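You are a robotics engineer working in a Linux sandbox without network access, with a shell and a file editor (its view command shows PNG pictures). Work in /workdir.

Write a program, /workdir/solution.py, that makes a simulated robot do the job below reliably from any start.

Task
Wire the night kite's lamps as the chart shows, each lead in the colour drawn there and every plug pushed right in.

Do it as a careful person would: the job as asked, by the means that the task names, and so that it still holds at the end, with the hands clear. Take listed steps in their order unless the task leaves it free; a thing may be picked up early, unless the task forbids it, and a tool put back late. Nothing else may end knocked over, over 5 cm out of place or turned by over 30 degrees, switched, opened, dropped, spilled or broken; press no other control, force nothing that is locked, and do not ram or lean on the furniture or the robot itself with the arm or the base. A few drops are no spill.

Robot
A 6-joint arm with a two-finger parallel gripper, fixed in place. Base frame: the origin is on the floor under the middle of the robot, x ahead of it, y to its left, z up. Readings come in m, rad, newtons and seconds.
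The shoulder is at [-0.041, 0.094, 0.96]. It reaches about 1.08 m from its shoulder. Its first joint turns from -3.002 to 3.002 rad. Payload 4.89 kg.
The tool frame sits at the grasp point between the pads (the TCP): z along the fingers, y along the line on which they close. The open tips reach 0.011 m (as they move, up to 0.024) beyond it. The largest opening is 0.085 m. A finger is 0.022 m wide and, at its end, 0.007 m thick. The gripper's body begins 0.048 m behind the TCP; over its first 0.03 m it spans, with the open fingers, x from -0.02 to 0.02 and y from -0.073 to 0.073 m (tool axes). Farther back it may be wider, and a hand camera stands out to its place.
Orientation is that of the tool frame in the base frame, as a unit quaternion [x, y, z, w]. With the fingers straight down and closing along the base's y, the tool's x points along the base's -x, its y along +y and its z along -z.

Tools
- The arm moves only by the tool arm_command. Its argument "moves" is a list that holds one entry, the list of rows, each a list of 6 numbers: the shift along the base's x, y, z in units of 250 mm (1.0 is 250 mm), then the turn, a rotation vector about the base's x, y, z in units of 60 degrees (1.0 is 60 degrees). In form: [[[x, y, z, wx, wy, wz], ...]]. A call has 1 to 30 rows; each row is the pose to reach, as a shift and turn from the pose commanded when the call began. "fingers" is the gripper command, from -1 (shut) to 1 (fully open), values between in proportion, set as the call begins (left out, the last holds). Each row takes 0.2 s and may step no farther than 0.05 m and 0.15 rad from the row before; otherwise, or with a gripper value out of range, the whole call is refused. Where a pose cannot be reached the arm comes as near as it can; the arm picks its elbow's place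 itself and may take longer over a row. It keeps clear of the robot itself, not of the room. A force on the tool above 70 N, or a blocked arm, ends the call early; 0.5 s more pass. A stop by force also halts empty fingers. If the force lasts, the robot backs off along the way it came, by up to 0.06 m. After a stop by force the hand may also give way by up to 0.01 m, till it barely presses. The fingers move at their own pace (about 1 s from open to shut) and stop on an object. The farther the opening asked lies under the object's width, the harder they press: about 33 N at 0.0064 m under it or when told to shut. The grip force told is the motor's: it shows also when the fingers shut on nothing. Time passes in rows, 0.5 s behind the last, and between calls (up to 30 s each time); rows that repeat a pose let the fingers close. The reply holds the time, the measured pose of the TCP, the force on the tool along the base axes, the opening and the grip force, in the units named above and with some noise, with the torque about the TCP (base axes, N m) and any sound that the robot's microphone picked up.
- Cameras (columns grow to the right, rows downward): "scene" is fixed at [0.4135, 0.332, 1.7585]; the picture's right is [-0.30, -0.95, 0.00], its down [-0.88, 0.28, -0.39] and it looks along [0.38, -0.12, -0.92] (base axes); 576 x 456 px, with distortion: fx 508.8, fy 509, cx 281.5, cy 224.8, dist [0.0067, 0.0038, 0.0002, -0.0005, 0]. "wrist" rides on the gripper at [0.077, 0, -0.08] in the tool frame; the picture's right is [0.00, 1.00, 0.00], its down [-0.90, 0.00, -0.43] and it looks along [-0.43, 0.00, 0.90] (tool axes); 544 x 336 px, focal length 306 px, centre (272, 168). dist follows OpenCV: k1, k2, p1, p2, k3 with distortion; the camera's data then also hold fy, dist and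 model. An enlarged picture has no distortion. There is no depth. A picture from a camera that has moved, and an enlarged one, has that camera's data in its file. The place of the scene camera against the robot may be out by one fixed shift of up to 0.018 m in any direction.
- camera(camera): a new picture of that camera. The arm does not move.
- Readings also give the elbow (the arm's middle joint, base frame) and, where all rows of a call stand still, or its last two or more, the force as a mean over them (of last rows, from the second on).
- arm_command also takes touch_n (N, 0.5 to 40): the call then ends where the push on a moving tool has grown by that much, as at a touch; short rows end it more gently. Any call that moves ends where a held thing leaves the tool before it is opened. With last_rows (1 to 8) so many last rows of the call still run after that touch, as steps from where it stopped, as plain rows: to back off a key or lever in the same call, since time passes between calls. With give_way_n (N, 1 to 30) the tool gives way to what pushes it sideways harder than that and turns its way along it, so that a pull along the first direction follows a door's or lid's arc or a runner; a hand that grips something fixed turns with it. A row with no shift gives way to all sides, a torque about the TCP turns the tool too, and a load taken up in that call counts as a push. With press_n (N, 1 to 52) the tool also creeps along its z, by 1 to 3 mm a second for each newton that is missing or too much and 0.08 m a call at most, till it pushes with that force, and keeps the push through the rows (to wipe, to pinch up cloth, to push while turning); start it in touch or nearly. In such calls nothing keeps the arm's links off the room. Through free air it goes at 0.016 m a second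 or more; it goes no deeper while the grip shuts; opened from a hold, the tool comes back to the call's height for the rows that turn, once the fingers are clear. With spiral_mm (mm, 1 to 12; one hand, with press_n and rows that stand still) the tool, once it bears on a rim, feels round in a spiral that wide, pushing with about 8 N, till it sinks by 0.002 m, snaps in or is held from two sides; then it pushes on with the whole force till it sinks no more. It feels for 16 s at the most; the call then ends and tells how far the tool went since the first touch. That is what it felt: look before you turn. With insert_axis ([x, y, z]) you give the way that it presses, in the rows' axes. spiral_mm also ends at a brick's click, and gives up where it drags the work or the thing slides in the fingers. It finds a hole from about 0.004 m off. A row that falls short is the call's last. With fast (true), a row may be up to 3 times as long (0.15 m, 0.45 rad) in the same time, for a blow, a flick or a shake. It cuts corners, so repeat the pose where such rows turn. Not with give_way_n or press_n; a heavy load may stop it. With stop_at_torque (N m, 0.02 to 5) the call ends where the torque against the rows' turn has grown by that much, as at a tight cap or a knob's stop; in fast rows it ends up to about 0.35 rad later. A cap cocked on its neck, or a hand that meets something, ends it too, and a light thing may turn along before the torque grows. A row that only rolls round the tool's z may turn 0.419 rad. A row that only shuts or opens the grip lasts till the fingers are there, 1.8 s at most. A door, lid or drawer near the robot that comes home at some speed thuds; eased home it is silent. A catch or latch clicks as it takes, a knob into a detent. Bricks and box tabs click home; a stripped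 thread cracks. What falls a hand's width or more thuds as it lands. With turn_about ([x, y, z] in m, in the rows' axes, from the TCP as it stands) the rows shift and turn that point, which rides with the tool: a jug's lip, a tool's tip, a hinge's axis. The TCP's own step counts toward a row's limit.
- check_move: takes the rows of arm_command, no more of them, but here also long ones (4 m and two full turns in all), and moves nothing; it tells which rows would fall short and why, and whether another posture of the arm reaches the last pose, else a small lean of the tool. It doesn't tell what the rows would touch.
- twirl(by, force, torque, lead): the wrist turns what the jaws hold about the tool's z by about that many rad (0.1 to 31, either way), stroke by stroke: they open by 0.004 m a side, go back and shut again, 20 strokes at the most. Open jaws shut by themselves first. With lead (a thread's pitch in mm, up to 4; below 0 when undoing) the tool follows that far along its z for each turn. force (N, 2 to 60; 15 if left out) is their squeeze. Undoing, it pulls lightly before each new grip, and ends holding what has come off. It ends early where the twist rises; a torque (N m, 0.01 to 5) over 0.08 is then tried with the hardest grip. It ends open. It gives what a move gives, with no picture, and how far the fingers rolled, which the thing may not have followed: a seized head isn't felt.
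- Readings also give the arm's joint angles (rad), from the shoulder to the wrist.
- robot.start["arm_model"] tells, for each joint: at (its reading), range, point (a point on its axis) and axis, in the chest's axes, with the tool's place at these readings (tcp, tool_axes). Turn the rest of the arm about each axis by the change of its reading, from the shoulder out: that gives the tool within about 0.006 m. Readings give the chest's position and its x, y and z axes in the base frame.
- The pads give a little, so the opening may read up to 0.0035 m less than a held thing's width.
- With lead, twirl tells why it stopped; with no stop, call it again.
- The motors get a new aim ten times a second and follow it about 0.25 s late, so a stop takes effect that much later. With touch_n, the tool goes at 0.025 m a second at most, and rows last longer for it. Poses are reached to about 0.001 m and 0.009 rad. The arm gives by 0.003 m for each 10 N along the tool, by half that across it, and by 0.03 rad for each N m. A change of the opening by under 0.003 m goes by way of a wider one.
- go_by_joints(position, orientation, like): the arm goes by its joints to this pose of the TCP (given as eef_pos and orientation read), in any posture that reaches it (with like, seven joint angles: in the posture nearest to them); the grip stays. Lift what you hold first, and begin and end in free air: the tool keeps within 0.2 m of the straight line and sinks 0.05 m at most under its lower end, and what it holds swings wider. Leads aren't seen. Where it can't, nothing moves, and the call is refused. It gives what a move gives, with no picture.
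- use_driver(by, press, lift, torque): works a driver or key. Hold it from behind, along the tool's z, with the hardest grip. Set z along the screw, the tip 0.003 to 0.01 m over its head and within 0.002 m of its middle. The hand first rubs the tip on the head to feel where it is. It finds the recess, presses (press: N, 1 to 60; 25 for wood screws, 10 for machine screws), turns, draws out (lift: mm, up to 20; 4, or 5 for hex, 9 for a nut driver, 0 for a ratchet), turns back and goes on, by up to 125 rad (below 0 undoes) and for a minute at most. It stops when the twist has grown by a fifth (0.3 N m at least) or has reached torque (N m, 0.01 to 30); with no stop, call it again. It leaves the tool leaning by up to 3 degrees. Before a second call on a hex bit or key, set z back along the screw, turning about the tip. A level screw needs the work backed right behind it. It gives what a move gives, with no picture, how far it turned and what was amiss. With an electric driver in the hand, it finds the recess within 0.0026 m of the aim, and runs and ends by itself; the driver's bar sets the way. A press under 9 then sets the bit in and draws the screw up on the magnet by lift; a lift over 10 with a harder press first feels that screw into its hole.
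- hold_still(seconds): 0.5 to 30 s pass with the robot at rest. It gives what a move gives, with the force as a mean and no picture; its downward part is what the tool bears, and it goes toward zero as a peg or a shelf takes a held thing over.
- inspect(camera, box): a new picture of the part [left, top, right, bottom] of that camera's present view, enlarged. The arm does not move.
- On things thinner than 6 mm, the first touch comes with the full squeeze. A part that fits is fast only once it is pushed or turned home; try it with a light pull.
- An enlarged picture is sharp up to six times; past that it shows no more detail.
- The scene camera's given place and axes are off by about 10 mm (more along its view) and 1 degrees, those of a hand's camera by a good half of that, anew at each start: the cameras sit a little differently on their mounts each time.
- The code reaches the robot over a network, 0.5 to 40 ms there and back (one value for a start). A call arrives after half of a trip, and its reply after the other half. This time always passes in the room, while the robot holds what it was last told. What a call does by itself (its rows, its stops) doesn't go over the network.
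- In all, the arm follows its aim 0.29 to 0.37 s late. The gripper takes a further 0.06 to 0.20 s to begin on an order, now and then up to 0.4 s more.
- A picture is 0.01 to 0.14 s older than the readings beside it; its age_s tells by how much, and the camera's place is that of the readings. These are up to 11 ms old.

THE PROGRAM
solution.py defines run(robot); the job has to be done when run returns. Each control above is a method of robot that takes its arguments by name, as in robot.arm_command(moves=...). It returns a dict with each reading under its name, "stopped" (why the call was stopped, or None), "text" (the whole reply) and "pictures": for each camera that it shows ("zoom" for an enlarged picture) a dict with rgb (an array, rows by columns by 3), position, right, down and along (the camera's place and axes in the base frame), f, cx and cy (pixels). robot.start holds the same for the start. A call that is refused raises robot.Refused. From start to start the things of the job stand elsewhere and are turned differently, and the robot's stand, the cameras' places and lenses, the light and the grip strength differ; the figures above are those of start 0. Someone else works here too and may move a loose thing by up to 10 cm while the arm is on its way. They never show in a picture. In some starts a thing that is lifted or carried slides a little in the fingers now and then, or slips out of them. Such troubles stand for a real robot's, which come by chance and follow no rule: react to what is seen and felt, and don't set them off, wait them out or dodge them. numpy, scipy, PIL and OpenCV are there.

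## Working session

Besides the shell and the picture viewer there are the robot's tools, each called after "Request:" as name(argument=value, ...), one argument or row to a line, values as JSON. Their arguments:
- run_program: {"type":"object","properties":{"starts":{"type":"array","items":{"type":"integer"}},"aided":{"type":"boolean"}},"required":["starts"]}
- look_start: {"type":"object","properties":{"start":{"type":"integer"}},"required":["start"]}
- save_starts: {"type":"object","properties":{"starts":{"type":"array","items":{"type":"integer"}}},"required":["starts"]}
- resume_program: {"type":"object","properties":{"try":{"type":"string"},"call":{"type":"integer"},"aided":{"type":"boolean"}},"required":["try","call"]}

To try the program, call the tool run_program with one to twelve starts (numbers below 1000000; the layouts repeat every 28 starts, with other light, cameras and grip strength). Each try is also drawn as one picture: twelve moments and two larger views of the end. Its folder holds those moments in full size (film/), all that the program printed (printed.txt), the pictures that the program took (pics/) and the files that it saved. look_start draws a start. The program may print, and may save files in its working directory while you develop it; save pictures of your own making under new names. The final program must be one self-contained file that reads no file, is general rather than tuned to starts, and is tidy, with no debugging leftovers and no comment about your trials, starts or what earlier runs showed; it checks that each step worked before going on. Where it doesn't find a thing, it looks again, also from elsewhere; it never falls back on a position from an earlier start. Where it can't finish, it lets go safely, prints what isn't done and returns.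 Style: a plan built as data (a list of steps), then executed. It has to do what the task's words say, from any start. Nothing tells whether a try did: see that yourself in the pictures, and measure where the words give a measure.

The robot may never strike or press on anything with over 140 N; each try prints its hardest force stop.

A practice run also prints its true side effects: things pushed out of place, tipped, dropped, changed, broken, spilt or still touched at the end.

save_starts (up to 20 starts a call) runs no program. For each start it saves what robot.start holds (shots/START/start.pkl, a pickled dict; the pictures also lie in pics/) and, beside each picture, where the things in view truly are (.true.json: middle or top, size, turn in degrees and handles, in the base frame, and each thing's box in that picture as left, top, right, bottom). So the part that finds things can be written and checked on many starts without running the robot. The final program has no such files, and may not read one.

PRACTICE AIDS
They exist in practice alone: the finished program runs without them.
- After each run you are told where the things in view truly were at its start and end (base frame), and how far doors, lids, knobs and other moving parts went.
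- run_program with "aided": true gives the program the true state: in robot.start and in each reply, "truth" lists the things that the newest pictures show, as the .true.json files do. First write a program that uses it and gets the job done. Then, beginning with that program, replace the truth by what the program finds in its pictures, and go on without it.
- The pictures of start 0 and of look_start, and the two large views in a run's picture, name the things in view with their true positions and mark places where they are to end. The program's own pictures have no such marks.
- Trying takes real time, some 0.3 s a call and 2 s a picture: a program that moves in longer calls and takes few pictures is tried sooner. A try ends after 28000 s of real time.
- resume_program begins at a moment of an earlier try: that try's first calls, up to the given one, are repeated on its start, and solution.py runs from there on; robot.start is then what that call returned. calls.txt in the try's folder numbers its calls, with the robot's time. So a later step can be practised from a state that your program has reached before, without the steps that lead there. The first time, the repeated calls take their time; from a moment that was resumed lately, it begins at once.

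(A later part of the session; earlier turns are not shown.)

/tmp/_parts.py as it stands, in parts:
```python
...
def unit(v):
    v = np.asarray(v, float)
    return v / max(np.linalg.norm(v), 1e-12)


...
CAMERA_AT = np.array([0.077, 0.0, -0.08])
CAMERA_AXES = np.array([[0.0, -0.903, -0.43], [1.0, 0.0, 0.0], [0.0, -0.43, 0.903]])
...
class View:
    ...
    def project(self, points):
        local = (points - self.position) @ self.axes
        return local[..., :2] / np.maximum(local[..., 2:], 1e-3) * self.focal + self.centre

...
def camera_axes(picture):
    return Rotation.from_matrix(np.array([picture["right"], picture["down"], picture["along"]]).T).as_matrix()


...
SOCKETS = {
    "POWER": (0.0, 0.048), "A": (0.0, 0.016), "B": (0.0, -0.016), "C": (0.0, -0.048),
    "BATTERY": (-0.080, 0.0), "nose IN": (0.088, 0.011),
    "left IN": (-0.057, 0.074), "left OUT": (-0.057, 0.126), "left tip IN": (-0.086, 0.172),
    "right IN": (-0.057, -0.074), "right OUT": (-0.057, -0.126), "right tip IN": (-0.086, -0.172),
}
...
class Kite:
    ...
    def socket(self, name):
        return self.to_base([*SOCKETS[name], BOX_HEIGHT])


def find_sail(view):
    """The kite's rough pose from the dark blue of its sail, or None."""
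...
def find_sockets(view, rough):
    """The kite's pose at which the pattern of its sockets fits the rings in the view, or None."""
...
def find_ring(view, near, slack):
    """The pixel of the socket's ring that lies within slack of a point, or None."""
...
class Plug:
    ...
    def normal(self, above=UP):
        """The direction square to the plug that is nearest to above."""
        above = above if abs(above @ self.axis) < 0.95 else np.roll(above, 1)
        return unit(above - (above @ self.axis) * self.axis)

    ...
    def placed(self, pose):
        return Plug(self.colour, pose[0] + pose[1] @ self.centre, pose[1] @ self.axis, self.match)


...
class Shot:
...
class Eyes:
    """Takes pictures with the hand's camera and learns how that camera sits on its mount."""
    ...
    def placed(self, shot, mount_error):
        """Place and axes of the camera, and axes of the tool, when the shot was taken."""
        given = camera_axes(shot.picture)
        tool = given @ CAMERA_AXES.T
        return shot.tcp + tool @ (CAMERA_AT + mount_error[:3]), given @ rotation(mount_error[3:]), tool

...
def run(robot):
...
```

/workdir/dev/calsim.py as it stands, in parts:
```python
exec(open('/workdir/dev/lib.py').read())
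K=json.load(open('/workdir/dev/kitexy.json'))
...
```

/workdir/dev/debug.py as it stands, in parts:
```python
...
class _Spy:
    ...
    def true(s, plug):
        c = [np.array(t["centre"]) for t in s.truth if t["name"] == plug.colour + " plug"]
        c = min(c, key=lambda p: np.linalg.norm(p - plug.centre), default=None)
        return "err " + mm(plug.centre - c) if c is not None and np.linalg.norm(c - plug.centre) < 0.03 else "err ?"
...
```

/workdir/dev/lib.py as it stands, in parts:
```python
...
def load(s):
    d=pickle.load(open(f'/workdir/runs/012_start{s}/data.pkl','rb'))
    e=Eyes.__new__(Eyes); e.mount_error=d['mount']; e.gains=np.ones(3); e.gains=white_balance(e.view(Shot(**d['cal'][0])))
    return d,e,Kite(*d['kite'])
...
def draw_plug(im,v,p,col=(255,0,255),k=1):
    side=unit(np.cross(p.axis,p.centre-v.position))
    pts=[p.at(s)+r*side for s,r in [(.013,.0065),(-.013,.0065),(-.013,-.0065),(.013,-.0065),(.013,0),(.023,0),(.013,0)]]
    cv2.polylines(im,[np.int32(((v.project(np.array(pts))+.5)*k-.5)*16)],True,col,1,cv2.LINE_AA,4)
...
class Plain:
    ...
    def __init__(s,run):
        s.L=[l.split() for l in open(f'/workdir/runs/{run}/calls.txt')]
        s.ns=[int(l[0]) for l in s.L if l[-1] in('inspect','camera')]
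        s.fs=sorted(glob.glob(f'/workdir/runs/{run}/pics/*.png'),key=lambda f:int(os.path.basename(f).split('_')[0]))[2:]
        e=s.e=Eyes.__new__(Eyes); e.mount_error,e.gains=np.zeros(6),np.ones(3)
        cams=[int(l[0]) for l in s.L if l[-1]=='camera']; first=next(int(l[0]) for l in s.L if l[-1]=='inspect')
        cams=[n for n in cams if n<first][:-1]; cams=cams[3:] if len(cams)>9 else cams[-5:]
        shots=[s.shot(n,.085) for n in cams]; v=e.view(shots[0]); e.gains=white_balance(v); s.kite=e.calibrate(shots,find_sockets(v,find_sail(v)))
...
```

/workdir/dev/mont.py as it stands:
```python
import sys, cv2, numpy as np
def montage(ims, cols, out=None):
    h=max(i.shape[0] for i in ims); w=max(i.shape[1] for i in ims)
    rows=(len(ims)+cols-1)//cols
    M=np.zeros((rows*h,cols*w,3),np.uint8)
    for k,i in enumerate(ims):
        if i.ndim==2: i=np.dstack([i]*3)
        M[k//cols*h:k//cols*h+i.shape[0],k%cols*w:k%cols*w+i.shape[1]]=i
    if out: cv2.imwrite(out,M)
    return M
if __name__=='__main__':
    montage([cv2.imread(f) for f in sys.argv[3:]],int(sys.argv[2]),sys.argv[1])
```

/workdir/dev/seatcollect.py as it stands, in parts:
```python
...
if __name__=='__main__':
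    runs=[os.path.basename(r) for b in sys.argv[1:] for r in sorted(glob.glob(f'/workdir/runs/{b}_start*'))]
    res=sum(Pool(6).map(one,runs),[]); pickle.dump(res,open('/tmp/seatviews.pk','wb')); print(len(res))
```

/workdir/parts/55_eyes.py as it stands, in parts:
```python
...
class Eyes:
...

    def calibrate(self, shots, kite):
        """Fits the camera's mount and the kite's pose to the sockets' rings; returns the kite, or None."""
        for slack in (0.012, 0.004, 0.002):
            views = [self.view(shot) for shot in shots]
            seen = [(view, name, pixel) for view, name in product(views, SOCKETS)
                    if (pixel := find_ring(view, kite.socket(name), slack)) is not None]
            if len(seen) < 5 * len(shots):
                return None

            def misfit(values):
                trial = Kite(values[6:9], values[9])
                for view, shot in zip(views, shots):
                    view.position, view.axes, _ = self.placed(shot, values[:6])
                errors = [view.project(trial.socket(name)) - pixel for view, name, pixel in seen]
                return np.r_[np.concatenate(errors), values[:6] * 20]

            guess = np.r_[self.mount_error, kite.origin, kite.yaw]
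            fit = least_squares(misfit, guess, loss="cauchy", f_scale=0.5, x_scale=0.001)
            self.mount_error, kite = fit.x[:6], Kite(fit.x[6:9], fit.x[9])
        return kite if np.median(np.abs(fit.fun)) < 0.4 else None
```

Request:
run_program(
  starts=[184,185,186,187,188,189,190,191,192,193,194,195],
)

```text
start 184: the program ran to its end; ended at 137 s after 78 calls; force stops 0; side effects: none; picture: runs/039_start184/film.png
truly, at the start (base frame, m): red lead middle [0.862, 0.035, 0.742]; red plug middle [0.808, 0.083, 0.746], turned 172.0 degrees; red plug middle [0.844, 0.105, 0.746], turned 122.0 degrees; yellow lead middle [0.667, 0.574, 0.742]; yellow plug middle [0.621, 0.514, 0.746], turned -6.0 degrees; yellow plug middle [0.66, 0.497, 0.746], turned 140.0 degrees; white lead middle [0.629, -0.134, 0.742]; white plug middle [0.568, -0.084, 0.746], turned -164.0 degrees; white plug middle [0.603, -0.06, 0.747], turned -96.0 degrees; white lead middle [0.804, 0.677, 0.742]; white plug middle [0.788, 0.6, 0.746], turned 43.0 degrees; white plug middle [0.83, 0.602, 0.746], turned 168.0 degrees; green lead middle [0.609, -0.051, 0.742]; green plug middle [0.606, 0.016, 0.746], turned 134.0 degrees; green plug middle [0.646, 0.005, 0.746], turned 34.0 degrees; green lead middle [0.726, 0.587, 0.742]
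truly, at the end (base frame, m): red lead middle [0.862, 0.035, 0.742]; red plug middle [0.808, 0.083, 0.746], turned 172.0 degrees; red plug middle [0.844, 0.105, 0.746], turned 122.0 degrees; yellow lead middle [0.667, 0.574, 0.742]; yellow plug middle [0.621, 0.514, 0.746], turned -6.0 degrees; yellow plug middle [0.66, 0.497, 0.746], turned 140.0 degrees; white lead middle [0.629, -0.134, 0.742]; white plug middle [0.568, -0.084, 0.746], turned -164.0 degrees; white plug middle [0.603, -0.06, 0.747], turned -96.0 degrees; green lead middle [0.609, -0.051, 0.742]; green plug middle [0.606, 0.016, 0.746], turned 134.0 degrees; green plug middle [0.646, 0.005, 0.746], turned 34.0 degrees; green plug middle [0.709, 0.524, 0.746], turned 117.0 degrees; green plug middle [0.746, 0.523, 0.746], turned 29.0 degrees; wiring chart middle [0.984, 0.388, 0.873], turned -81.0 degrees
No lead is wired: the kite was not found

start 185: the program ran to its end; ended at 866 s after 313 calls; force stops 0; side effects: none; picture: runs/039_start185/film.png
truly, at the start (base frame, m): red lead middle [0.801, -0.107, 0.742]; red plug middle [0.772, -0.041, 0.746], turned 146.0 degrees; red plug middle [0.814, -0.036, 0.746], turned 97.0 degrees; yellow lead middle [0.542, 0.604, 0.742]; yellow plug middle [0.543, 0.528, 0.746], turned 32.0 degrees; yellow plug middle [0.583, 0.54, 0.746], turned 178.0 degrees; white lead middle [0.644, -0.012, 0.742]; white plug middle [0.67, 0.051, 0.746], turned 150.0 degrees; white plug middle [0.71, 0.037, 0.746], turned -10.0 degrees; white lead middle [0.802, 0.642, 0.742]; white plug middle [0.806, 0.563, 0.746], turned 58.0 degrees; white plug middle [0.846, 0.577, 0.746], turned -177.0 degrees; green lead middle [0.636,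 -0.083, 0.742]; green plug middle [0.643, -0.016, 0.747], turned -165.0 degrees; green plug middle [0.681, -0.033, 0.746], turned 16.0 degrees; green lead middle [0.74, 0.579, 0.742]
truly, at the end (base frame, m): red lead middle [0.647, 0.321, 0.79]; red plug middle [0.681, 0.328, 0.775], turned 49.0 degrees; red plug middle [0.601, 0.28, 0.775], turned -29.0 degrees; yellow lead middle [0.706, 0.282, 0.819]; yellow plug middle [0.681, 0.232, 0.775], turned -107.0 degrees; yellow plug middle [0.769, 0.291, 0.775], turned 92.0 degrees; white lead middle [0.659, 0.271, 0.823]; white plug middle [0.681, 0.264, 0.775], turned 69.0 degrees; white plug middle [0.624, 0.206, 0.775], turned 58.0 degrees; white lead middle [0.651, 0.341, 0.785]; white plug middle [0.681, 0.296, 0.775], turned -108.0 degrees; white plug middle [0.624, 0.354, 0.775], turned 164.0 degrees; green lead middle [0.624, 0.42, 0.833]; green plug middle [0.624, 0.406, 0.775], turned -22.0 degrees; green plug middle [0.595, 0.452, 0.775], turned -80.0 degrees; green lead middle [0.631, 0.137, 0.827]
All leads are wired as the chart shows.

start 186: the program ran to its end; ended at 1044 s after 380 calls; force stops 0; side effects: none; picture: runs/039_start186/film.png
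truly, at the start (base frame, m): red lead middle [0.713, -0.041, 0.742]; red plug middle [0.697, 0.029, 0.746], turned 136.0 degrees; red plug middle [0.739, 0.026, 0.746], turned 86.0 degrees; yellow lead middle [0.614, 0.521, 0.742]; yellow plug middle [0.618, 0.451, 0.746], turned 15.0 degrees; yellow plug middle [0.66, 0.457, 0.746], turned 83.0 degrees; white lead middle [0.488, -0.13, 0.742]; white plug middle [0.479, -0.052, 0.746], turned 156.0 degrees; white plug middle [0.52, -0.058, 0.746], turned 32.0 degrees; white lead middle [0.824, 0.597, 0.742]; white plug middle [0.805, 0.52, 0.746], turned 41.0 degrees; white plug middle [0.847, 0.521, 0.746], turned 166.0 degrees; green lead middle [0.609, -0.064, 0.742]; green plug middle [0.604, 0.003, 0.746], turned 146.0 degrees; green plug middle [0.645, -0.008, 0.746], turned 10.0 degrees; green lead middle [0.671, 0.612, 0.742]
truly, at the end (base frame, m): red lead middle [0.599, 0.267, 0.832]; red plug middle [0.631, 0.278, 0.775], turned 18.0 degrees; red plug middle [0.551, 0.23, 0.775], turned -37.0 degrees; yellow lead middle [0.69, 0.192, 0.797]; yellow plug middle [0.719, 0.241, 0.775], turned 83.0 degrees; yellow plug middle [0.631, 0.182, 0.775], turned -48.0 degrees; white lead middle [0.609, 0.294, 0.783]; white plug middle [0.574, 0.304, 0.775], turned -29.0 degrees; white plug middle [0.631, 0.247, 0.776], turned 65.0 degrees; white lead middle [0.596, 0.22, 0.829]; white plug middle [0.574, 0.156, 0.775], turned -125.0 degrees; white plug middle [0.631, 0.214, 0.775], turned -105.0 degrees; green lead middle [0.586, 0.374, 0.823]; green plug middle [0.574, 0.356, 0.775], turned -21.0 degrees; green plug middle [0.546, 0.401, 0.776], turned -90.0 degrees; green lead middle [0.548, 0.097,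 0.816]
Trouble with the yellow lead from C to nose IN: the yellow lead's second plug can't be grasped
Trouble with the yellow lead from C to nose IN: the yellow lead's second plug can't be grasped
All leads are wired as the chart shows.

start 187: the program ran to its end; ended at 990 s after 364 calls; force stops 0; side effects: none; picture: runs/039_start187/film.png
truly, at the start (base frame, m): red lead middle [0.834, -0.027, 0.742]; red plug middle [0.851, 0.042, 0.746], turned 109.0 degrees; red plug middle [0.887, 0.021, 0.746], turned 59.0 degrees; yellow lead middle [0.622, 0.627, 0.742]; yellow plug middle [0.641, 0.553, 0.746], turned 46.0 degrees; yellow plug middle [0.677, 0.575, 0.746], turned -168.0 degrees; white lead middle [0.746, 0.007, 0.742]; white plug middle [0.687, 0.061, 0.746], turned -163.0 degrees; white plug middle [0.723, 0.083, 0.746], turned 73.0 degrees; white lead middle [0.846, 0.571, 0.742]; white plug middle [0.788, 0.517, 0.746], turned 8.0 degrees; white plug middle [0.824, 0.495, 0.746], turned 133.0 degrees; green lead middle [0.603, -0.081, 0.742]; green plug middle [0.601, -0.015, 0.746], turned 143.0 degrees; green plug middle [0.641, -0.027, 0.746], turned 7.0 degrees; green lead middle [0.78, 0.674, 0.742]
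truly, at the end (base frame, m): red lead middle [0.698, 0.322, 0.791]; red plug middle [0.731, 0.328, 0.775], turned 48.0 degrees; red plug middle [0.651, 0.28, 0.775], turned -40.0 degrees; yellow lead middle [0.786, 0.245, 0.79]; yellow plug middle [0.819, 0.291, 0.775], turned 95.0 degrees; yellow plug middle [0.731, 0.232, 0.775], turned -40.0 degrees; white lead middle [0.705, 0.343, 0.79]; white plug middle [0.674, 0.354, 0.775], turned -30.0 degrees; white plug middle [0.731, 0.296, 0.775], turned 67.0 degrees; white lead middle [0.708, 0.263, 0.836]; white plug middle [0.674, 0.206, 0.775], turned -140.0 degrees; white plug middle [0.731, 0.264, 0.775], turned -120.0 degrees; green lead middle [0.686, 0.426, 0.823]; green plug middle [0.674, 0.406, 0.775], turned -21.0 degrees; green plug middle [0.645, 0.452, 0.775], turned -83.0 degrees; green lead middle [0.642, 0.141, 0.812]
All leads are wired as the chart shows.

start 188: the program ran to its end; ended at 1173 s after 411 calls; force stops 0; side effects: none; picture: runs/039_start188/film.png
truly, at the start (base frame, m): red lead middle [0.82, 0.024, 0.742]; red plug middle [0.786, 0.088, 0.746], turned 151.0 degrees; red plug middle [0.828, 0.095, 0.746], turned 101.0 degrees; yellow lead middle [0.725, 0.604, 0.742]; yellow plug middle [0.707, 0.529, 0.746], turned 17.0 degrees; yellow plug middle [0.748, 0.531, 0.746], turned 163.0 degrees; white lead middle [0.672, 0.062, 0.742]; white plug middle [0.674, 0.131, 0.746], turned 168.0 degrees; white plug middle [0.716, 0.132, 0.746], turned 13.0 degrees; white lead middle [0.745, 0.761, 0.742]; white plug middle [0.762, 0.684, 0.746], turned 68.0 degrees; white plug middle [0.799, 0.704, 0.746], turned -167.0 degrees; green lead middle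 [0.679, -0.03, 0.742]; green plug middle [0.682, 0.036, 0.746], turned 156.0 degrees; green plug middle [0.721, 0.021, 0.746], turned 2.0 degrees; green lead middle [0.801, 0.585, 0.742]
truly, at the end (base frame, m): red lead middle [0.647, 0.378, 0.819]; red plug middle [0.681, 0.378, 0.775], turned 56.0 degrees; red plug middle [0.601, 0.33, 0.775], turned -32.0 degrees; yellow lead middle [0.74, 0.292, 0.796]; yellow plug middle [0.769, 0.341, 0.775], turned 85.0 degrees; yellow plug middle [0.681, 0.282, 0.775], turned -51.0 degrees; white lead middle [0.68, 0.404, 0.81]; white plug middle [0.624, 0.404, 0.775], turned 66.0 degrees; white plug middle [0.681, 0.345, 0.775], turned 69.0 degrees; white lead middle [0.65, 0.312, 0.824]; white plug middle [0.625, 0.256, 0.776], turned 144.0 degrees; white plug middle [0.681, 0.314, 0.775], turned -104.0 degrees; green lead middle [0.636, 0.478, 0.815]; green plug middle [0.624, 0.456, 0.775], turned -23.0 degrees; green plug middle [0.595, 0.502, 0.775], turned -126.0 degrees; green lead middle [0.611, 0.195, 0.827]
Trouble with the green lead from right OUT to right tip IN: the plug did not go into right tip IN
Trouble with the green lead from right OUT to right tip IN: the green lead's second plug can't be grasped
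All leads are wired as the chart shows.

start 189: the program ran to its end; ended at 889 s after 328 calls; force stops 0; side effects: none; picture: runs/039_start189/film.png
truly, at the start (base frame, m): red lead middle [0.638, -0.073, 0.742]; red plug middle [0.611, -0.005, 0.746], turned 162.0 degrees; red plug middle [0.653, -0.006, 0.746], turned 27.0 degrees; yellow lead middle [0.521, 0.589, 0.742]; yellow plug middle [0.495, 0.518, 0.746], turned 11.0 degrees; yellow plug middle [0.537, 0.515, 0.746], turned 157.0 degrees; white lead middle [0.534, -0.072, 0.742]; white plug middle [0.523, 0.006, 0.746], turned 157.0 degrees; white plug middle [0.564, 0.001, 0.746], turned 33.0 degrees; white lead middle [0.68, 0.506, 0.742]; white plug middle [0.628, 0.447, 0.746], turned 13.0 degrees; white plug middle [0.665, 0.428, 0.746], turned 138.0 degrees; green lead middle [0.595, -0.183, 0.742]; green plug middle [0.584, -0.117, 0.746], turned 153.0 degrees; green plug middle [0.626, -0.124, 0.746], turned -1.0 degrees; green lead middle [0.655, 0.608, 0.742]
truly, at the end (base frame, m): red lead middle [0.549, 0.253, 0.793]; red plug middle [0.501, 0.23, 0.775], turned 31.0 degrees; red plug middle [0.581, 0.278, 0.775], turned 49.0 degrees; yellow lead middle [0.606, 0.234, 0.814]; yellow plug middle [0.581, 0.182, 0.775], turned -121.0 degrees; yellow plug middle [0.669, 0.241, 0.775], turned 91.0 degrees; white lead middle [0.543, 0.272, 0.782]; white plug middle [0.524, 0.304, 0.775], turned -37.0 degrees; white plug middle [0.581, 0.246, 0.775], turned 68.0 degrees; white lead middle [0.554, 0.221, 0.808]; white plug middle [0.581, 0.214, 0.775], turned -100.0 degrees; white plug middle [0.524, 0.156, 0.775], turned -92.0 degrees; green lead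 middle [0.535, 0.379, 0.818]; green plug middle [0.524, 0.356, 0.775], turned -21.0 degrees; green plug middle [0.495, 0.403, 0.775], turned -127.0 degrees; green lead middle [0.498, 0.091, 0.827]
All leads are wired as the chart shows.

start 190: the program ran to its end; ended at 889 s after 327 calls; force stops 0; side effects: none; picture: runs/039_start190/film.png
truly, at the start (base frame, m): red lead middle [0.639, -0.011, 0.742]; red plug middle [0.663, 0.056, 0.746], turned 102.0 degrees; red plug middle [0.697, 0.031, 0.746], turned 50.0 degrees; yellow lead middle [0.554, 0.589, 0.742]; yellow plug middle [0.502, 0.533, 0.746], turned -12.0 degrees; yellow plug middle [0.539, 0.515, 0.746], turned 134.0 degrees; white lead middle [0.542, -0.089, 0.742]; white plug middle [0.498, -0.024, 0.746], turned -177.0 degrees; white plug middle [0.538, -0.011, 0.746], turned 56.0 degrees; white lead middle [0.798, 0.66, 0.742]; white plug middle [0.745, 0.602, 0.746], turned 13.0 degrees; white plug middle [0.783, 0.583, 0.746], turned 138.0 degrees; green lead middle [0.581, 0.009, 0.742]; green plug middle [0.576, 0.076, 0.746], turned 145.0 degrees; green plug middle [0.617, 0.065, 0.746], turned 11.0 degrees; green lead middle [0.668, 0.538, 0.742]
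truly, at the end (base frame, m): red lead middle [0.55, 0.298, 0.796]; red plug middle [0.5, 0.28, 0.775], turned 22.0 degrees; red plug middle [0.581, 0.328, 0.775], turned 59.0 degrees; yellow lead middle [0.639, 0.241, 0.796]; yellow plug middle [0.669, 0.291, 0.775], turned 97.0 degrees; yellow plug middle [0.581, 0.232, 0.775], turned -43.0 degrees; white lead middle [0.585, 0.346, 0.804]; white plug middle [0.581, 0.296, 0.775], turned 69.0 degrees; white plug middle [0.524, 0.355, 0.775], turned -78.0 degrees; white lead middle [0.551, 0.269, 0.828]; white plug middle [0.524, 0.206, 0.775], turned -138.0 degrees; white plug middle [0.581, 0.264, 0.775], turned -119.0 degrees; green lead middle [0.535, 0.428, 0.821]; green plug middle [0.524, 0.406, 0.775], turned -12.0 degrees; green plug middle [0.495, 0.452, 0.775], turned -94.0 degrees; green lead middle [0.535, 0.132, 0.826]
All leads are wired as the chart shows.

start 191: the program ran to its end; ended at 1024 s after 368 calls; force stops 0; side effects: none; picture: runs/039_start191/film.png
truly, at the start (base frame, m): red lead middle [0.715, -0.006, 0.742]; red plug middle [0.69, 0.062, 0.746], turned 143.0 degrees; red plug middle [0.732, 0.064, 0.746], turned 93.0 degrees; yellow lead middle [0.561, 0.628, 0.742]; yellow plug middle [0.506, 0.574, 0.746], turned -15.0 degrees; yellow plug middle [0.543, 0.554, 0.746], turned 131.0 degrees; white lead middle [0.505, -0.08, 0.742]; white plug middle [0.48, -0.005, 0.746], turned 168.0 degrees; white plug middle [0.522, -0.003, 0.746], turned 44.0 degrees; white lead middle [0.78, 0.617, 0.742]; white plug middle [0.749, 0.545, 0.747], turned -78.0 degrees; white plug middle [0.79, 0.538, 0.746], turned 153.0 degrees; green lead middle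 [0.637, 0.001, 0.742]; green plug middle [0.593, 0.051, 0.746], turned -176.0 degrees; green plug middle [0.631, 0.068, 0.746], turned 48.0 degrees; green lead middle [0.752, 0.536, 0.742]
truly, at the end (base frame, m): red lead middle [0.595, 0.325, 0.828]; red plug middle [0.631, 0.328, 0.775], turned 50.0 degrees; red plug middle [0.551, 0.28, 0.775], turned -28.0 degrees; yellow lead middle [0.689, 0.242, 0.795]; yellow plug middle [0.719, 0.291, 0.775], turned 90.0 degrees; yellow plug middle [0.631, 0.232, 0.775], turned -49.0 degrees; white lead middle [0.61, 0.344, 0.784]; white plug middle [0.574, 0.354, 0.775], turned -36.0 degrees; white plug middle [0.631, 0.296, 0.775], turned 71.0 degrees; white lead middle [0.593, 0.271, 0.825]; white plug middle [0.574, 0.206, 0.775], turned -120.0 degrees; white plug middle [0.631, 0.264, 0.775], turned -104.0 degrees; green lead middle [0.551, 0.425, 0.831]; green plug middle [0.545, 0.452, 0.775], turned 75.0 degrees; green plug middle [0.574, 0.406, 0.775], turned -10.0 degrees; green lead middle [0.578, 0.129, 0.827]
All leads are wired as the chart shows.

start 192: the program ran to its end; ended at 902 s after 329 calls; force stops 0; side effects: none; picture: runs/039_start192/film.png
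truly, at the start (base frame, m): red lead middle [0.816, -0.074, 0.742]; red plug middle [0.828, -0.003, 0.746], turned 114.0 degrees; red plug middle [0.865, -0.022, 0.746], turned 64.0 degrees; yellow lead middle [0.535, 0.678, 0.742]; yellow plug middle [0.507, 0.607, 0.746], turned 9.0 degrees; yellow plug middle [0.548, 0.603, 0.746], turned 155.0 degrees; white lead middle [0.556, -0.116, 0.742]; white plug middle [0.527, -0.042, 0.746], turned 171.0 degrees; white plug middle [0.569, -0.038, 0.746], turned 47.0 degrees; white lead middle [0.76, 0.713, 0.742]; white plug middle [0.711, 0.651, 0.746], turned -14.0 degrees; white plug middle [0.749, 0.635, 0.746], turned 143.0 degrees; green lead middle [0.747, 0.042, 0.742]; green plug middle [0.693, 0.08, 0.746], turned -163.0 degrees; green plug middle [0.726, 0.105, 0.746], turned 61.0 degrees; green lead middle [0.691, 0.611, 0.742]
truly, at the end (base frame, m): red lead middle [0.592, 0.33, 0.806]; red plug middle [0.631, 0.328, 0.775], turned 46.0 degrees; red plug middle [0.551, 0.28, 0.775], turned -37.0 degrees; yellow lead middle [0.689, 0.243, 0.793]; yellow plug middle [0.719, 0.291, 0.775], turned 84.0 degrees; yellow plug middle [0.631, 0.232, 0.775], turned -58.0 degrees; white lead middle [0.633, 0.347, 0.811]; white plug middle [0.631, 0.296, 0.776], turned 66.0 degrees; white plug middle [0.574, 0.354, 0.775], turned -108.0 degrees; white lead middle [0.604, 0.263, 0.838]; white plug middle [0.574, 0.206, 0.775], turned -117.0 degrees; white plug middle [0.631, 0.264, 0.775], turned -109.0 degrees; green lead middle [0.588, 0.428, 0.814]; green plug middle [0.574, 0.406, 0.775], turned -21.0 degrees; green plug middle [0.545, 0.452, 0.776], turned -99.0 degrees; green lead middle [0.582, 0.133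, 0.818]
All leads are wired as the chart shows.

start 193: the program ran to its end; ended at 988 s after 395 calls; force stops 0; side effects: none; picture: runs/039_start193/film.png
truly, at the start (base frame, m): red lead middle [0.918, -0.107, 0.742]; red plug middle [0.87, -0.054, 0.746], turned 165.0 degrees; red plug middle [0.908, -0.036, 0.746], turned 115.0 degrees; yellow lead middle [0.631, 0.596, 0.742]; yellow plug middle [0.595, 0.541, 0.746], turned -27.0 degrees; yellow plug middle [0.629, 0.517, 0.746], turned 134.0 degrees; white lead middle [0.613, -0.111, 0.742]; white plug middle [0.556, -0.056, 0.746], turned -165.0 degrees; white plug middle [0.593, -0.035, 0.746], turned 71.0 degrees; white lead middle [0.732, 0.585, 0.742]; white plug middle [0.75, 0.508, 0.746], turned 43.0 degrees; white plug middle [0.786, 0.529, 0.746], turned -157.0 degrees; green lead middle [0.754, -0.036, 0.742]; green plug middle [0.744, 0.03, 0.746], turned 151.0 degrees; green plug middle [0.785, 0.023, 0.746], turned 15.0 degrees; green lead middle [0.652, 0.685, 0.742]
truly, at the end (base frame, m): red lead middle [0.64, 0.329, 0.802]; red plug middle [0.681, 0.328, 0.775], turned 53.0 degrees; red plug middle [0.601, 0.28, 0.775], turned -39.0 degrees; yellow lead middle [0.707, 0.276, 0.821]; yellow plug middle [0.681, 0.232, 0.775], turned -43.0 degrees; yellow plug middle [0.769, 0.291, 0.775], turned 119.0 degrees; white lead middle [0.642, 0.306, 0.811]; white plug middle [0.624, 0.354, 0.775], turned -48.0 degrees; white plug middle [0.681, 0.296, 0.775], turned 67.0 degrees; white lead middle [0.653, 0.268, 0.816]; white plug middle [0.681, 0.264, 0.775], turned -99.0 degrees; white plug middle [0.624, 0.206, 0.775], turned -110.0 degrees;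 green lead middle [0.636, 0.426, 0.822]; green plug middle [0.624, 0.406, 0.775], turned -22.0 degrees; green plug middle [0.595, 0.452, 0.775], turned -87.0 degrees; green lead middle [0.635, 0.131, 0.821]
All leads are wired as the chart shows.

start 194: the program ran to its end; ended at 971 s after 356 calls; force stops 0; side effects: none; picture: runs/039_start194/film.png
truly, at the start (base frame, m): red lead middle [0.874, -0.146, 0.742]; red plug middle [0.819, -0.1, 0.746], turned 173.0 degrees; red plug middle [0.854, -0.077, 0.746], turned 123.0 degrees; yellow lead middle [0.742, 0.462, 0.742]; yellow plug middle [0.716, 0.39, 0.746], turned 11.0 degrees; yellow plug middle [0.758, 0.388, 0.746], turned 157.0 degrees; white lead middle [0.623, -0.211, 0.742]; white plug middle [0.616, -0.132, 0.746], turned 155.0 degrees; white plug middle [0.657, -0.14, 0.746], turned 31.0 degrees; white lead middle [0.889, 0.488, 0.742]; white plug middle [0.847, 0.421, 0.746], turned 23.0 degrees; white plug middle [0.887, 0.409, 0.746], turned 148.0 degrees; green lead middle [0.732, -0.166, 0.742]; green plug middle [0.723, -0.1, 0.746], turned 150.0 degrees; green plug middle [0.764, -0.107, 0.746], turned 14.0 degrees; green lead middle [0.66, 0.521, 0.742]
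truly, at the end (base frame, m): red lead middle [0.702, 0.179, 0.805]; red plug middle [0.731, 0.228, 0.775], turned 3.0 degrees; red plug middle [0.651, 0.18, 0.775], turned -77.0 degrees; yellow lead middle [0.786, 0.144, 0.792]; yellow plug middle [0.819, 0.191, 0.775], turned 91.0 degrees; yellow plug middle [0.731, 0.132, 0.775], turned -37.0 degrees; white lead middle [0.709, 0.244, 0.784]; white plug middle [0.674, 0.254, 0.775], turned -29.0 degrees; white plug middle [0.731, 0.196, 0.775], turned 67.0 degrees; white lead middle [0.701, 0.169, 0.831]; white plug middle [0.674, 0.106, 0.775], turned -132.0 degrees; white plug middle [0.731, 0.164, 0.775], turned -109.0 degrees; green lead middle [0.645, 0.038, 0.826]; green plug middle [0.674, 0.054, 0.775], turned 18.0 degrees; green plug middle [0.645, 0.008, 0.775], turned -127.0 degrees; green lead middle [0.648, 0.322, 0.828]
Trouble with the red lead from POWER to BATTERY: the arm stopped: stopped in row 29: the force on the tool changed by as much as was asked; the commanded pose now lies on the row's line, as far along as the tool got
All leads are wired as the chart shows.

start 195: the program ran to its end; ended at 915 s after 328 calls; force stops 0; side effects: none; picture: runs/039_start195/film.png
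truly, at the start (base frame, m): red lead middle [0.703, -0.083, 0.742]; red plug middle [0.679, -0.014, 0.746], turned 160.0 degrees; red plug middle [0.72, -0.016, 0.746], turned 33.0 degrees; yellow lead middle [0.498, 0.638, 0.742]; yellow plug middle [0.527, 0.567, 0.746], turned 53.0 degrees; yellow plug middle [0.56, 0.593, 0.746], turned -161.0 degrees; white lead middle [0.57, -0.095, 0.742]; white plug middle [0.551, -0.018, 0.746], turned 163.0 degrees; white plug middle [0.593, -0.019, 0.746], turned 39.0 degrees; white lead middle [0.86, 0.577, 0.742]; white plug middle [0.798, 0.529, 0.746], turned 3.0 degrees; white plug middle [0.831, 0.504, 0.746], turned 128.0 degrees; green lead middle [0.643, -0.155, 0.742]; green plug middle [0.635, -0.089, 0.746], turned 150.0 degrees; green plug middle [0.676, -0.097, 0.746], turned -4.0 degrees; green lead middle [0.611, 0.6, 0.742]
truly, at the end (base frame, m): red lead middle [0.592, 0.28, 0.815]; red plug middle [0.631, 0.278, 0.775], turned 49.0 degrees; red plug middle [0.551, 0.23, 0.775], turned -25.0 degrees; yellow lead middle [0.689, 0.192, 0.794]; yellow plug middle [0.719, 0.241, 0.775], turned 91.0 degrees; yellow plug middle [0.631, 0.182, 0.775], turned -44.0 degrees; white lead middle [0.596, 0.284, 0.793]; white plug middle [0.574, 0.305, 0.775], turned -59.0 degrees; white plug middle [0.631, 0.246, 0.775], turned 69.0 degrees; white lead middle [0.606, 0.22, 0.817]; white plug middle [0.631, 0.214, 0.775], turned -100.0 degrees; white plug middle [0.574, 0.156, 0.775], turned -93.0 degrees; green lead middle [0.548, 0.088, 0.829]; green plug middle [0.574, 0.104, 0.775], turned 12.0 degrees; green plug middle [0.545, 0.058, 0.775], turned -149.0 degrees; green lead middle [0.548, 0.373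, 0.828]
All leads are wired as the chart shows.
```

```bash
cd /workdir
cat > dev/calrep.py <<'P'
exec(open('/workdir/dev/lib.py').read())
def shots_of(run):
    L=[l.split() for l in open(f'/workdir/runs/{run}/calls.txt')]
    ns=[int(l[0]) for l in L if l[-1] in('inspect','camera')]
    fs=sorted(glob.glob(f'/workdir/runs/{run}/pics/*.png'),key=lambda f:int(os.path.basename(f).split('_')[0]))[2:]
    out=[]
    for f in fs[3:11]:
        p=json.load(open(f[:-3]+'json')); p['rgb']=cv2.imread(f)[...,::-1].copy()
        out.append(Shot(p,np.array(p['position'])-camera_axes(p)@CAMERA_AXES.T@CAMERA_AT,.085))
    return out
def replay(run):
    shots=shots_of(run); e=Eyes.__new__(Eyes); e.mount_error,e.gains=np.zeros(6),np.ones(3)
    v=e.view(shots[0]); kite=find_sockets(v,find_sail(v)); txt=''
    if kite is None: return run+' no sockets'
    for slack in (0.012,0.004,0.002):
        views=[e.view(s) for s in shots]
        seen=[(view,name,px) for view,name in product(views,SOCKETS) if (px:=find_ring(view,kite.socket(name),slack)) is not None]
        def misfit(values):
            trial=Kite(values[6:9],values[9])
            for view,shot in zip(views,shots): view.position,view.axes,_=e.placed(shot,values[:6])
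            return np.r_[np.concatenate([view.project(trial.socket(name))-px for view,name,px in seen]),values[:6]*20]
        fit=least_squares(misfit,np.r_[e.mount_error,kite.origin,kite.yaw],loss='cauchy',f_scale=.5,x_scale=.001)
        e.mount_error,kite=fit.x[:6],Kite(fit.x[6:9],fit.x[9])
        txt+=' %d/%.2f'%(len(seen),np.median(abs(fit.fun)))
    return run[-3:]+txt+' '+''.join('%x'%sum(s[0] is v for s in seen) for v in views)+' f%.0f %s'%(v.focal[0],v.size)
if __name__=='__main__':
    from multiprocessing import Pool
    for l in Pool(6).map(replay,[os.path.basename(r) for b in sys.argv[1:] for r in sorted(glob.glob(f'/workdir/runs/{b}_start*'))]): print(l)
P
python dev/calrep.py 038 039; python - <<'P'
import sys,glob,os,cv2
sys.path.insert(0,'/workdir/dev')
from mont import montage
fs=sorted(glob.glob('/workdir/runs/039_start184/pics/*.png'),key=lambda f:int(os.path.basename(f).split('_')[0]))[2:]
montage([cv2.resize(cv2.imread(f),(408,252)) for f in fs[2:11]],3,'/workdir/v/a.png')
P
```

```text
172 68/0.11 67/0.11 67/0.12 b878c867 f306 [544 336]
173 65/0.11 71/0.12 71/0.12 c96ac967 f306 [544 336]
174 65/0.11 68/0.11 68/0.11 b77ac966 f306 [544 336]
175 64/0.08 64/0.07 64/0.07 a679c866 f306 [544 336]
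176 69/0.09 70/0.09 70/0.09 b88ac867 f306 [544 336]
177 65/0.09 70/0.10 70/0.10 c96ac966 f306 [544 336]
178 64/0.09 69/0.09 69/0.09 c879c768 f306 [544 336]
179 68/0.09 67/0.09 67/0.09 b878c867 f306 [544 336]
180 68/0.08 66/0.08 66/0.08 b878c866 f306 [544 336]
181 61/0.11 65/0.11 64/0.11 a778c866 f306 [544 336]
182 65/0.08 65/0.07 65/0.07 c669c866 f306 [544 336]
183 67/0.08 70/0.09 70/0.09 c979c966 f306 [544 336]
184 39/0.06 64/0.08 64/0.08 b579c974 f306 [544 336]
185 70/0.10 69/0.10 69/0.10 c879c867 f306 [544 336]
186 67/0.08 67/0.08 67/0.08 b688c877 f306 [544 336]
187 68/0.06 70/0.06 70/0.06 c87ac966 f306 [544 336]
188 67/0.13 67/0.13 67/0.13 a688c977 f306 [544 336]
189 69/0.11 71/0.11 71/0.11 c87ac967 f306 [544 336]
190 55/0.08 68/0.08 68/0.08 b789c867 f306 [544 336]
191 67/0.12 67/0.12 67/0.12 c779c866 f306 [544 336]
192 66/0.13 66/0.13 66/0.13 b779c866 f306 [544 336]
193 70/0.13 69/0.13 69/0.13 c779c868 f306 [544 336]
194 68/0.08 70/0.09 70/0.09 c97ac965 f306 [544 336]
195 68/0.09 67/0.09 67/0.09 b879c866 f306 [544 336]
```

View /workdir/v/a.png

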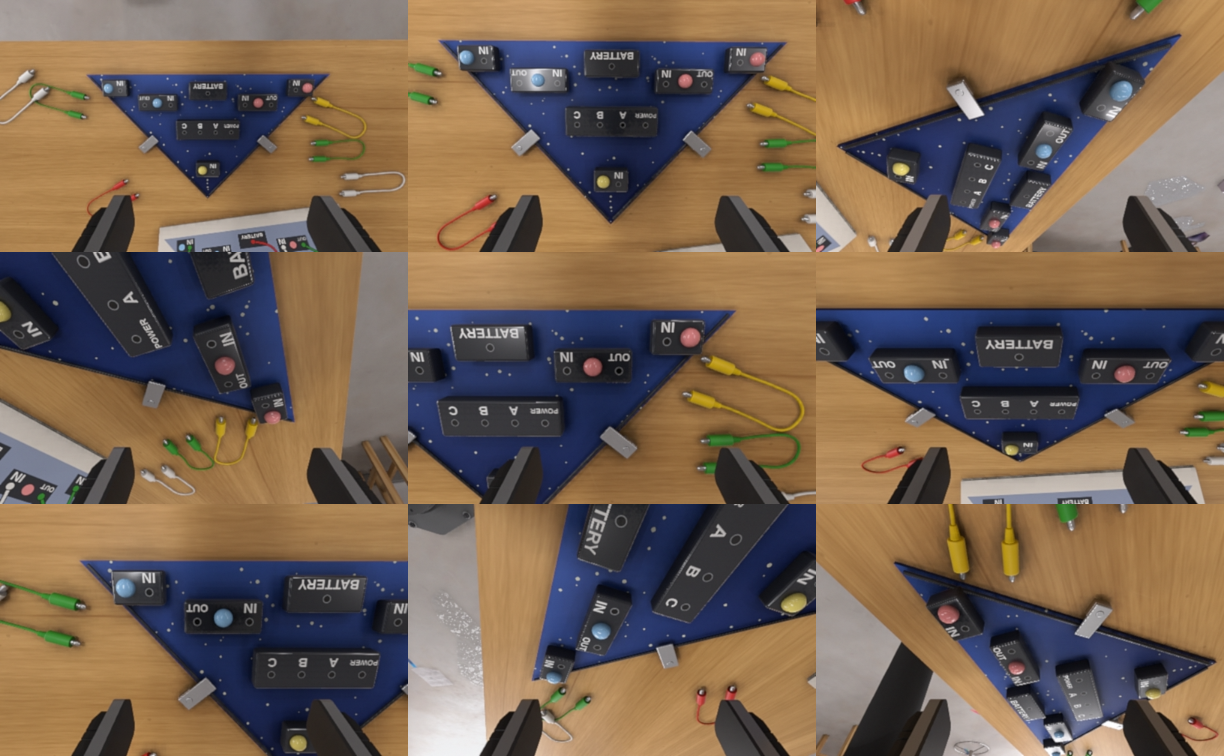

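```bash
cd /workdir; python3 - <<'P'
p='parts/55_eyes.py'; s=open(p).read()
for a,b in [('for slack in (0.012, 0.004, 0.002):','for slack in (0.012, 0.012, 0.004, 0.002):'),
('''            if len(seen) < 5 * len(shots):
                return None
''','''            if len(seen) < len(shots):
                break
'''),
('''        return kite if np.median(np.abs(fit.fun)) < 0.4 else None
''','''        if len(seen) >= 4 * len(shots) and np.median(np.abs(fit.fun)) < 0.4:
            return kite
        self.mount_error = np.zeros(6)
        return None
''')]:
    assert a in s; s=s.replace(a,b)
open(p,'w').write(s)
P
cat > dev/calstress.py <<'P'
exec(open('/workdir/dev/calrep.py').read().split("if __name__")[0])
def trial(job):
    run,seed,size=job; shots=shots_of(run); e=Eyes.__new__(Eyes); e.mount_error,e.gains=np.zeros(6),np.ones(3)
    v=e.view(shots[0]); ref=e.calibrate(shots,find_sockets(v,find_sail(v))); true=e.mount_error.copy()
    if not size: return np.linalg.norm(true[:3])*1000,np.degrees(np.linalg.norm(true[3:]))
    g=np.random.default_rng(seed); e.mount_error=true+np.r_[unit(g.normal(size=3))*size[0]/1000,unit(g.normal(size=3))*np.radians(size[1])]
    v=e.view(shots[0]); r=find_sail(v); k=r and find_sockets(v,r)
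    if k is None: return 'sockets'
    k=e.calibrate(shots,k)
    return 'none' if k is None else 'ok' if np.linalg.norm(k.origin-ref.origin)<.0004 else 'WRONG'
if __name__=='__main__':
    from multiprocessing import Pool
    runs=[os.path.basename(r) for b in ('038','039') for r in sorted(glob.glob(f'/workdir/runs/{b}_start*'))]; P=Pool(6)
    print(np.array(P.map(trial,[(r,0,None) for r in runs])).T.round(1))
    for size in [(12,1.5),(18,2),(25,3)]:
        print(size,Counter(P.map(trial,[(r,i*100+j,size) for j,r in enumerate(runs) for i in range(4)])),flush=True)
P
OMP_NUM_THREADS=1 OPENBLAS_NUM_THREADS=1 timeout 560 python dev/calstress.py
```

```text
(no output)
```

```bash
cd /workdir; nproc; pkill -f calstress; cat > /tmp/t.py <<'P'
exec(open('/workdir/dev/calstress.py').read().split("\nif __name__")[0])
t=time.time(); print(trial(('039_start184',0,None)),time.time()-t,flush=True)
t=time.time(); print(trial(('039_start184',1,(18,2))),time.time()-t,flush=True)
P
head -2 dev/calstress.py | cut -c1-120; timeout 200 python /tmp/t.py; echo rc $?
```

```text
2
exec(open('/workdir/dev/calrep.py').read().split("if __name__")[0])
def trial(job):
(np.float64(11.980454703406684), np.float64(0.7123419370629795)) 7.150136947631836
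ok 14.27579665184021
rc 0
```

```bash
cd /workdir; cat > dev/calstress.py <<'P'
exec(open('/workdir/dev/calrep.py').read().split("if __name__")[0])
cv2.setNumThreads(1)
def trial(run):
    shots=shots_of(run); e=Eyes.__new__(Eyes); e.mount_error,e.gains=np.zeros(6),np.ones(3)
    v=e.view(shots[0]); ref=e.calibrate(shots,find_sockets(v,find_sail(v))); true=e.mount_error.copy()
    out=[run[-3:],'%.0fmm %.1fdeg'%(np.linalg.norm(true[:3])*1000,np.degrees(np.linalg.norm(true[3:])))]; g=np.random.default_rng(int(run[-3:]))
    for size in [(14,1.5),(14,1.5),(20,2),(20,2),(28,3)]:
        e.mount_error=true+np.r_[unit(g.normal(size=3))*size[0]/1000,unit(g.normal(size=3))*np.radians(size[1])]
        v=e.view(shots[0]); r=find_sail(v); k=r and find_sockets(v,r)
        if k is None: out.append('sockets'); continue
        k=e.calibrate(shots,k); out.append('none' if k is None else 'ok' if np.linalg.norm(k.origin-ref.origin)<.0004 else 'WRONG')
    return ' '.join(out)
if __name__=='__main__':
    from multiprocessing import Pool
    for l in Pool(2).imap(trial,[os.path.basename(r) for b in ('038','039') for r in sorted(glob.glob(f'/workdir/runs/{b}_start*'))]): print(l,flush=True)
P
OMP_NUM_THREADS=1 OPENBLAS_NUM_THREADS=1 timeout 570 python dev/calstress.py
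```

```text
172 5mm 1.0deg ok ok ok ok ok
173 7mm 0.6deg ok ok WRONG WRONG ok
174 5mm 0.6deg ok ok WRONG WRONG ok
175 7mm 0.6deg ok ok WRONG ok none
176 0mm 1.0deg ok ok WRONG ok sockets
177 11mm 0.6deg ok ok ok sockets sockets
178 9mm 0.5deg ok ok ok ok sockets
179 1mm 0.2deg ok ok ok ok ok
180 8mm 0.5deg ok ok ok ok none
181 6mm 0.5deg ok ok ok WRONG sockets
182 7mm 0.4deg ok ok ok ok sockets
183 6mm 0.6deg ok none ok ok WRONG
184 12mm 0.7deg ok ok ok ok WRONG
185 4mm 0.2deg ok ok ok ok sockets
186 13mm 0.3deg ok ok ok none ok
187 7mm 0.4deg ok ok ok WRONG ok
188 12mm 0.6deg ok ok ok ok ok
189 6mm 0.6deg ok ok ok ok ok
190 16mm 0.3deg ok ok WRONG ok ok
191 2mm 0.4deg ok ok WRONG WRONG WRONG
192 2mm 0.5deg WRONG ok ok WRONG WRONG
193 3mm 0.3deg ok WRONG WRONG ok sockets
194 7mm 0.4deg ok ok ok ok ok
195 1mm 0.3deg ok ok ok sockets sockets
```

```bash
cd /workdir; cp parts/55_eyes.py /tmp/55_a.py; python3 - <<'P'
p='parts/55_eyes.py'; s=open(p).read()
a=s.index('    def calibrate(')
s=s[:a]+'''    def calibrate(self, shots, kite):
        """Fits the camera's mount and the kite's pose to the sockets' rings; returns the kite, or None.

        Till the mount is known, each view shows the kite in a place of its own.
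        """
        for slack in (0.005, 0.008, 0.004, 0.002):
            views = [self.view(shot) for shot in shots]
            shown = [kite if self.mount_error.any() else find_sockets(view, kite) for view in views]
            seen = [(view, name, pixel) for view, place in zip(views, shown) for name in SOCKETS
                    if place and (pixel := find_ring(view, place.socket(name), slack)) is not None]
            if len(seen) < len(shots):
                break

            def misfit(values):
                trial = Kite(values[6:9], values[9])
                for view, shot in zip(views, shots):
                    view.position, view.axes, _ = self.placed(shot, values[:6])
                errors = [view.project(trial.socket(name)) - pixel for view, name, pixel in seen]
                return np.r_[np.concatenate(errors), values[:6] * 20]

            guess = np.r_[self.mount_error, kite.origin, kite.yaw]
            fit = least_squares(misfit, guess, loss="cauchy", f_scale=0.5, x_scale=0.001)
            self.mount_error, kite = fit.x[:6], Kite(fit.x[6:9], fit.x[9])
        if len(seen) >= 5 * len(shots) and np.median(np.abs(fit.fun)) < 0.4:
            return kite
        self.mount_error = np.zeros(6)
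        return None
'''
open(p,'w').write(s)
p='dev/calstress.py'; s=open(p).read()
s=s.replace("e.mount_error=true+np.r_[unit(g.normal(size=3))*size[0]/1000,unit(g.normal(size=3))*np.radians(size[1])]",
"off=true+np.r_[unit(g.normal(size=3))*size[0]/1000,unit(g.normal(size=3))*np.radians(size[1])]; e.mount_error=np.zeros(6); e.placed=lambda s,m,off=off: Eyes.placed(e,s,m+off)")
s=s.replace("else 'WRONG')","else 'WRONG%.1f'%(np.linalg.norm(k.origin-ref.origin)*1000))").replace("[(14,1.5),(14,1.5),(20,2),(20,2),(28,3)]","[(14,1.5),(20,2),(20,2),(25,1.5)]")
open(p,'w').write(s)
P
(OMP_NUM_THREADS=1 OPENBLAS_NUM_THREADS=1 python dev/calstress.py > /tmp/cs.txt 2>&1 &) ; sleep 560; cat /tmp/cs.txt
```

```text
172 5mm 1.0deg ok ok ok none
173 7mm 0.6deg ok ok ok ok
174 5mm 0.6deg ok ok ok none
175 7mm 0.6deg ok none ok sockets
176 0mm 1.0deg ok ok ok WRONG13.6
177 11mm 0.6deg ok ok WRONG19.4 sockets
178 9mm 0.5deg ok ok ok none
179 1mm 0.2deg ok ok ok sockets
180 8mm 0.5deg ok ok ok ok
181 6mm 0.5deg ok ok ok ok
182 7mm 0.4deg ok ok ok sockets
183 6mm 0.6deg ok WRONG14.3 ok ok
184 12mm 0.7deg ok none none none
185 4mm 0.2deg ok none ok WRONG24.7
186 13mm 0.3deg ok sockets none ok
187 7mm 0.4deg ok ok ok ok
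188 12mm 0.6deg ok WRONG6.2 ok none
189 6mm 0.6deg ok ok ok ok
190 16mm 0.3deg none ok ok sockets
191 2mm 0.4deg ok ok ok ok
192 2mm 0.5deg ok ok ok ok
193 3mm 0.3deg ok ok WRONG33.3 ok
194 7mm 0.4deg ok ok none ok
195 1mm 0.3deg ok ok ok sockets
```

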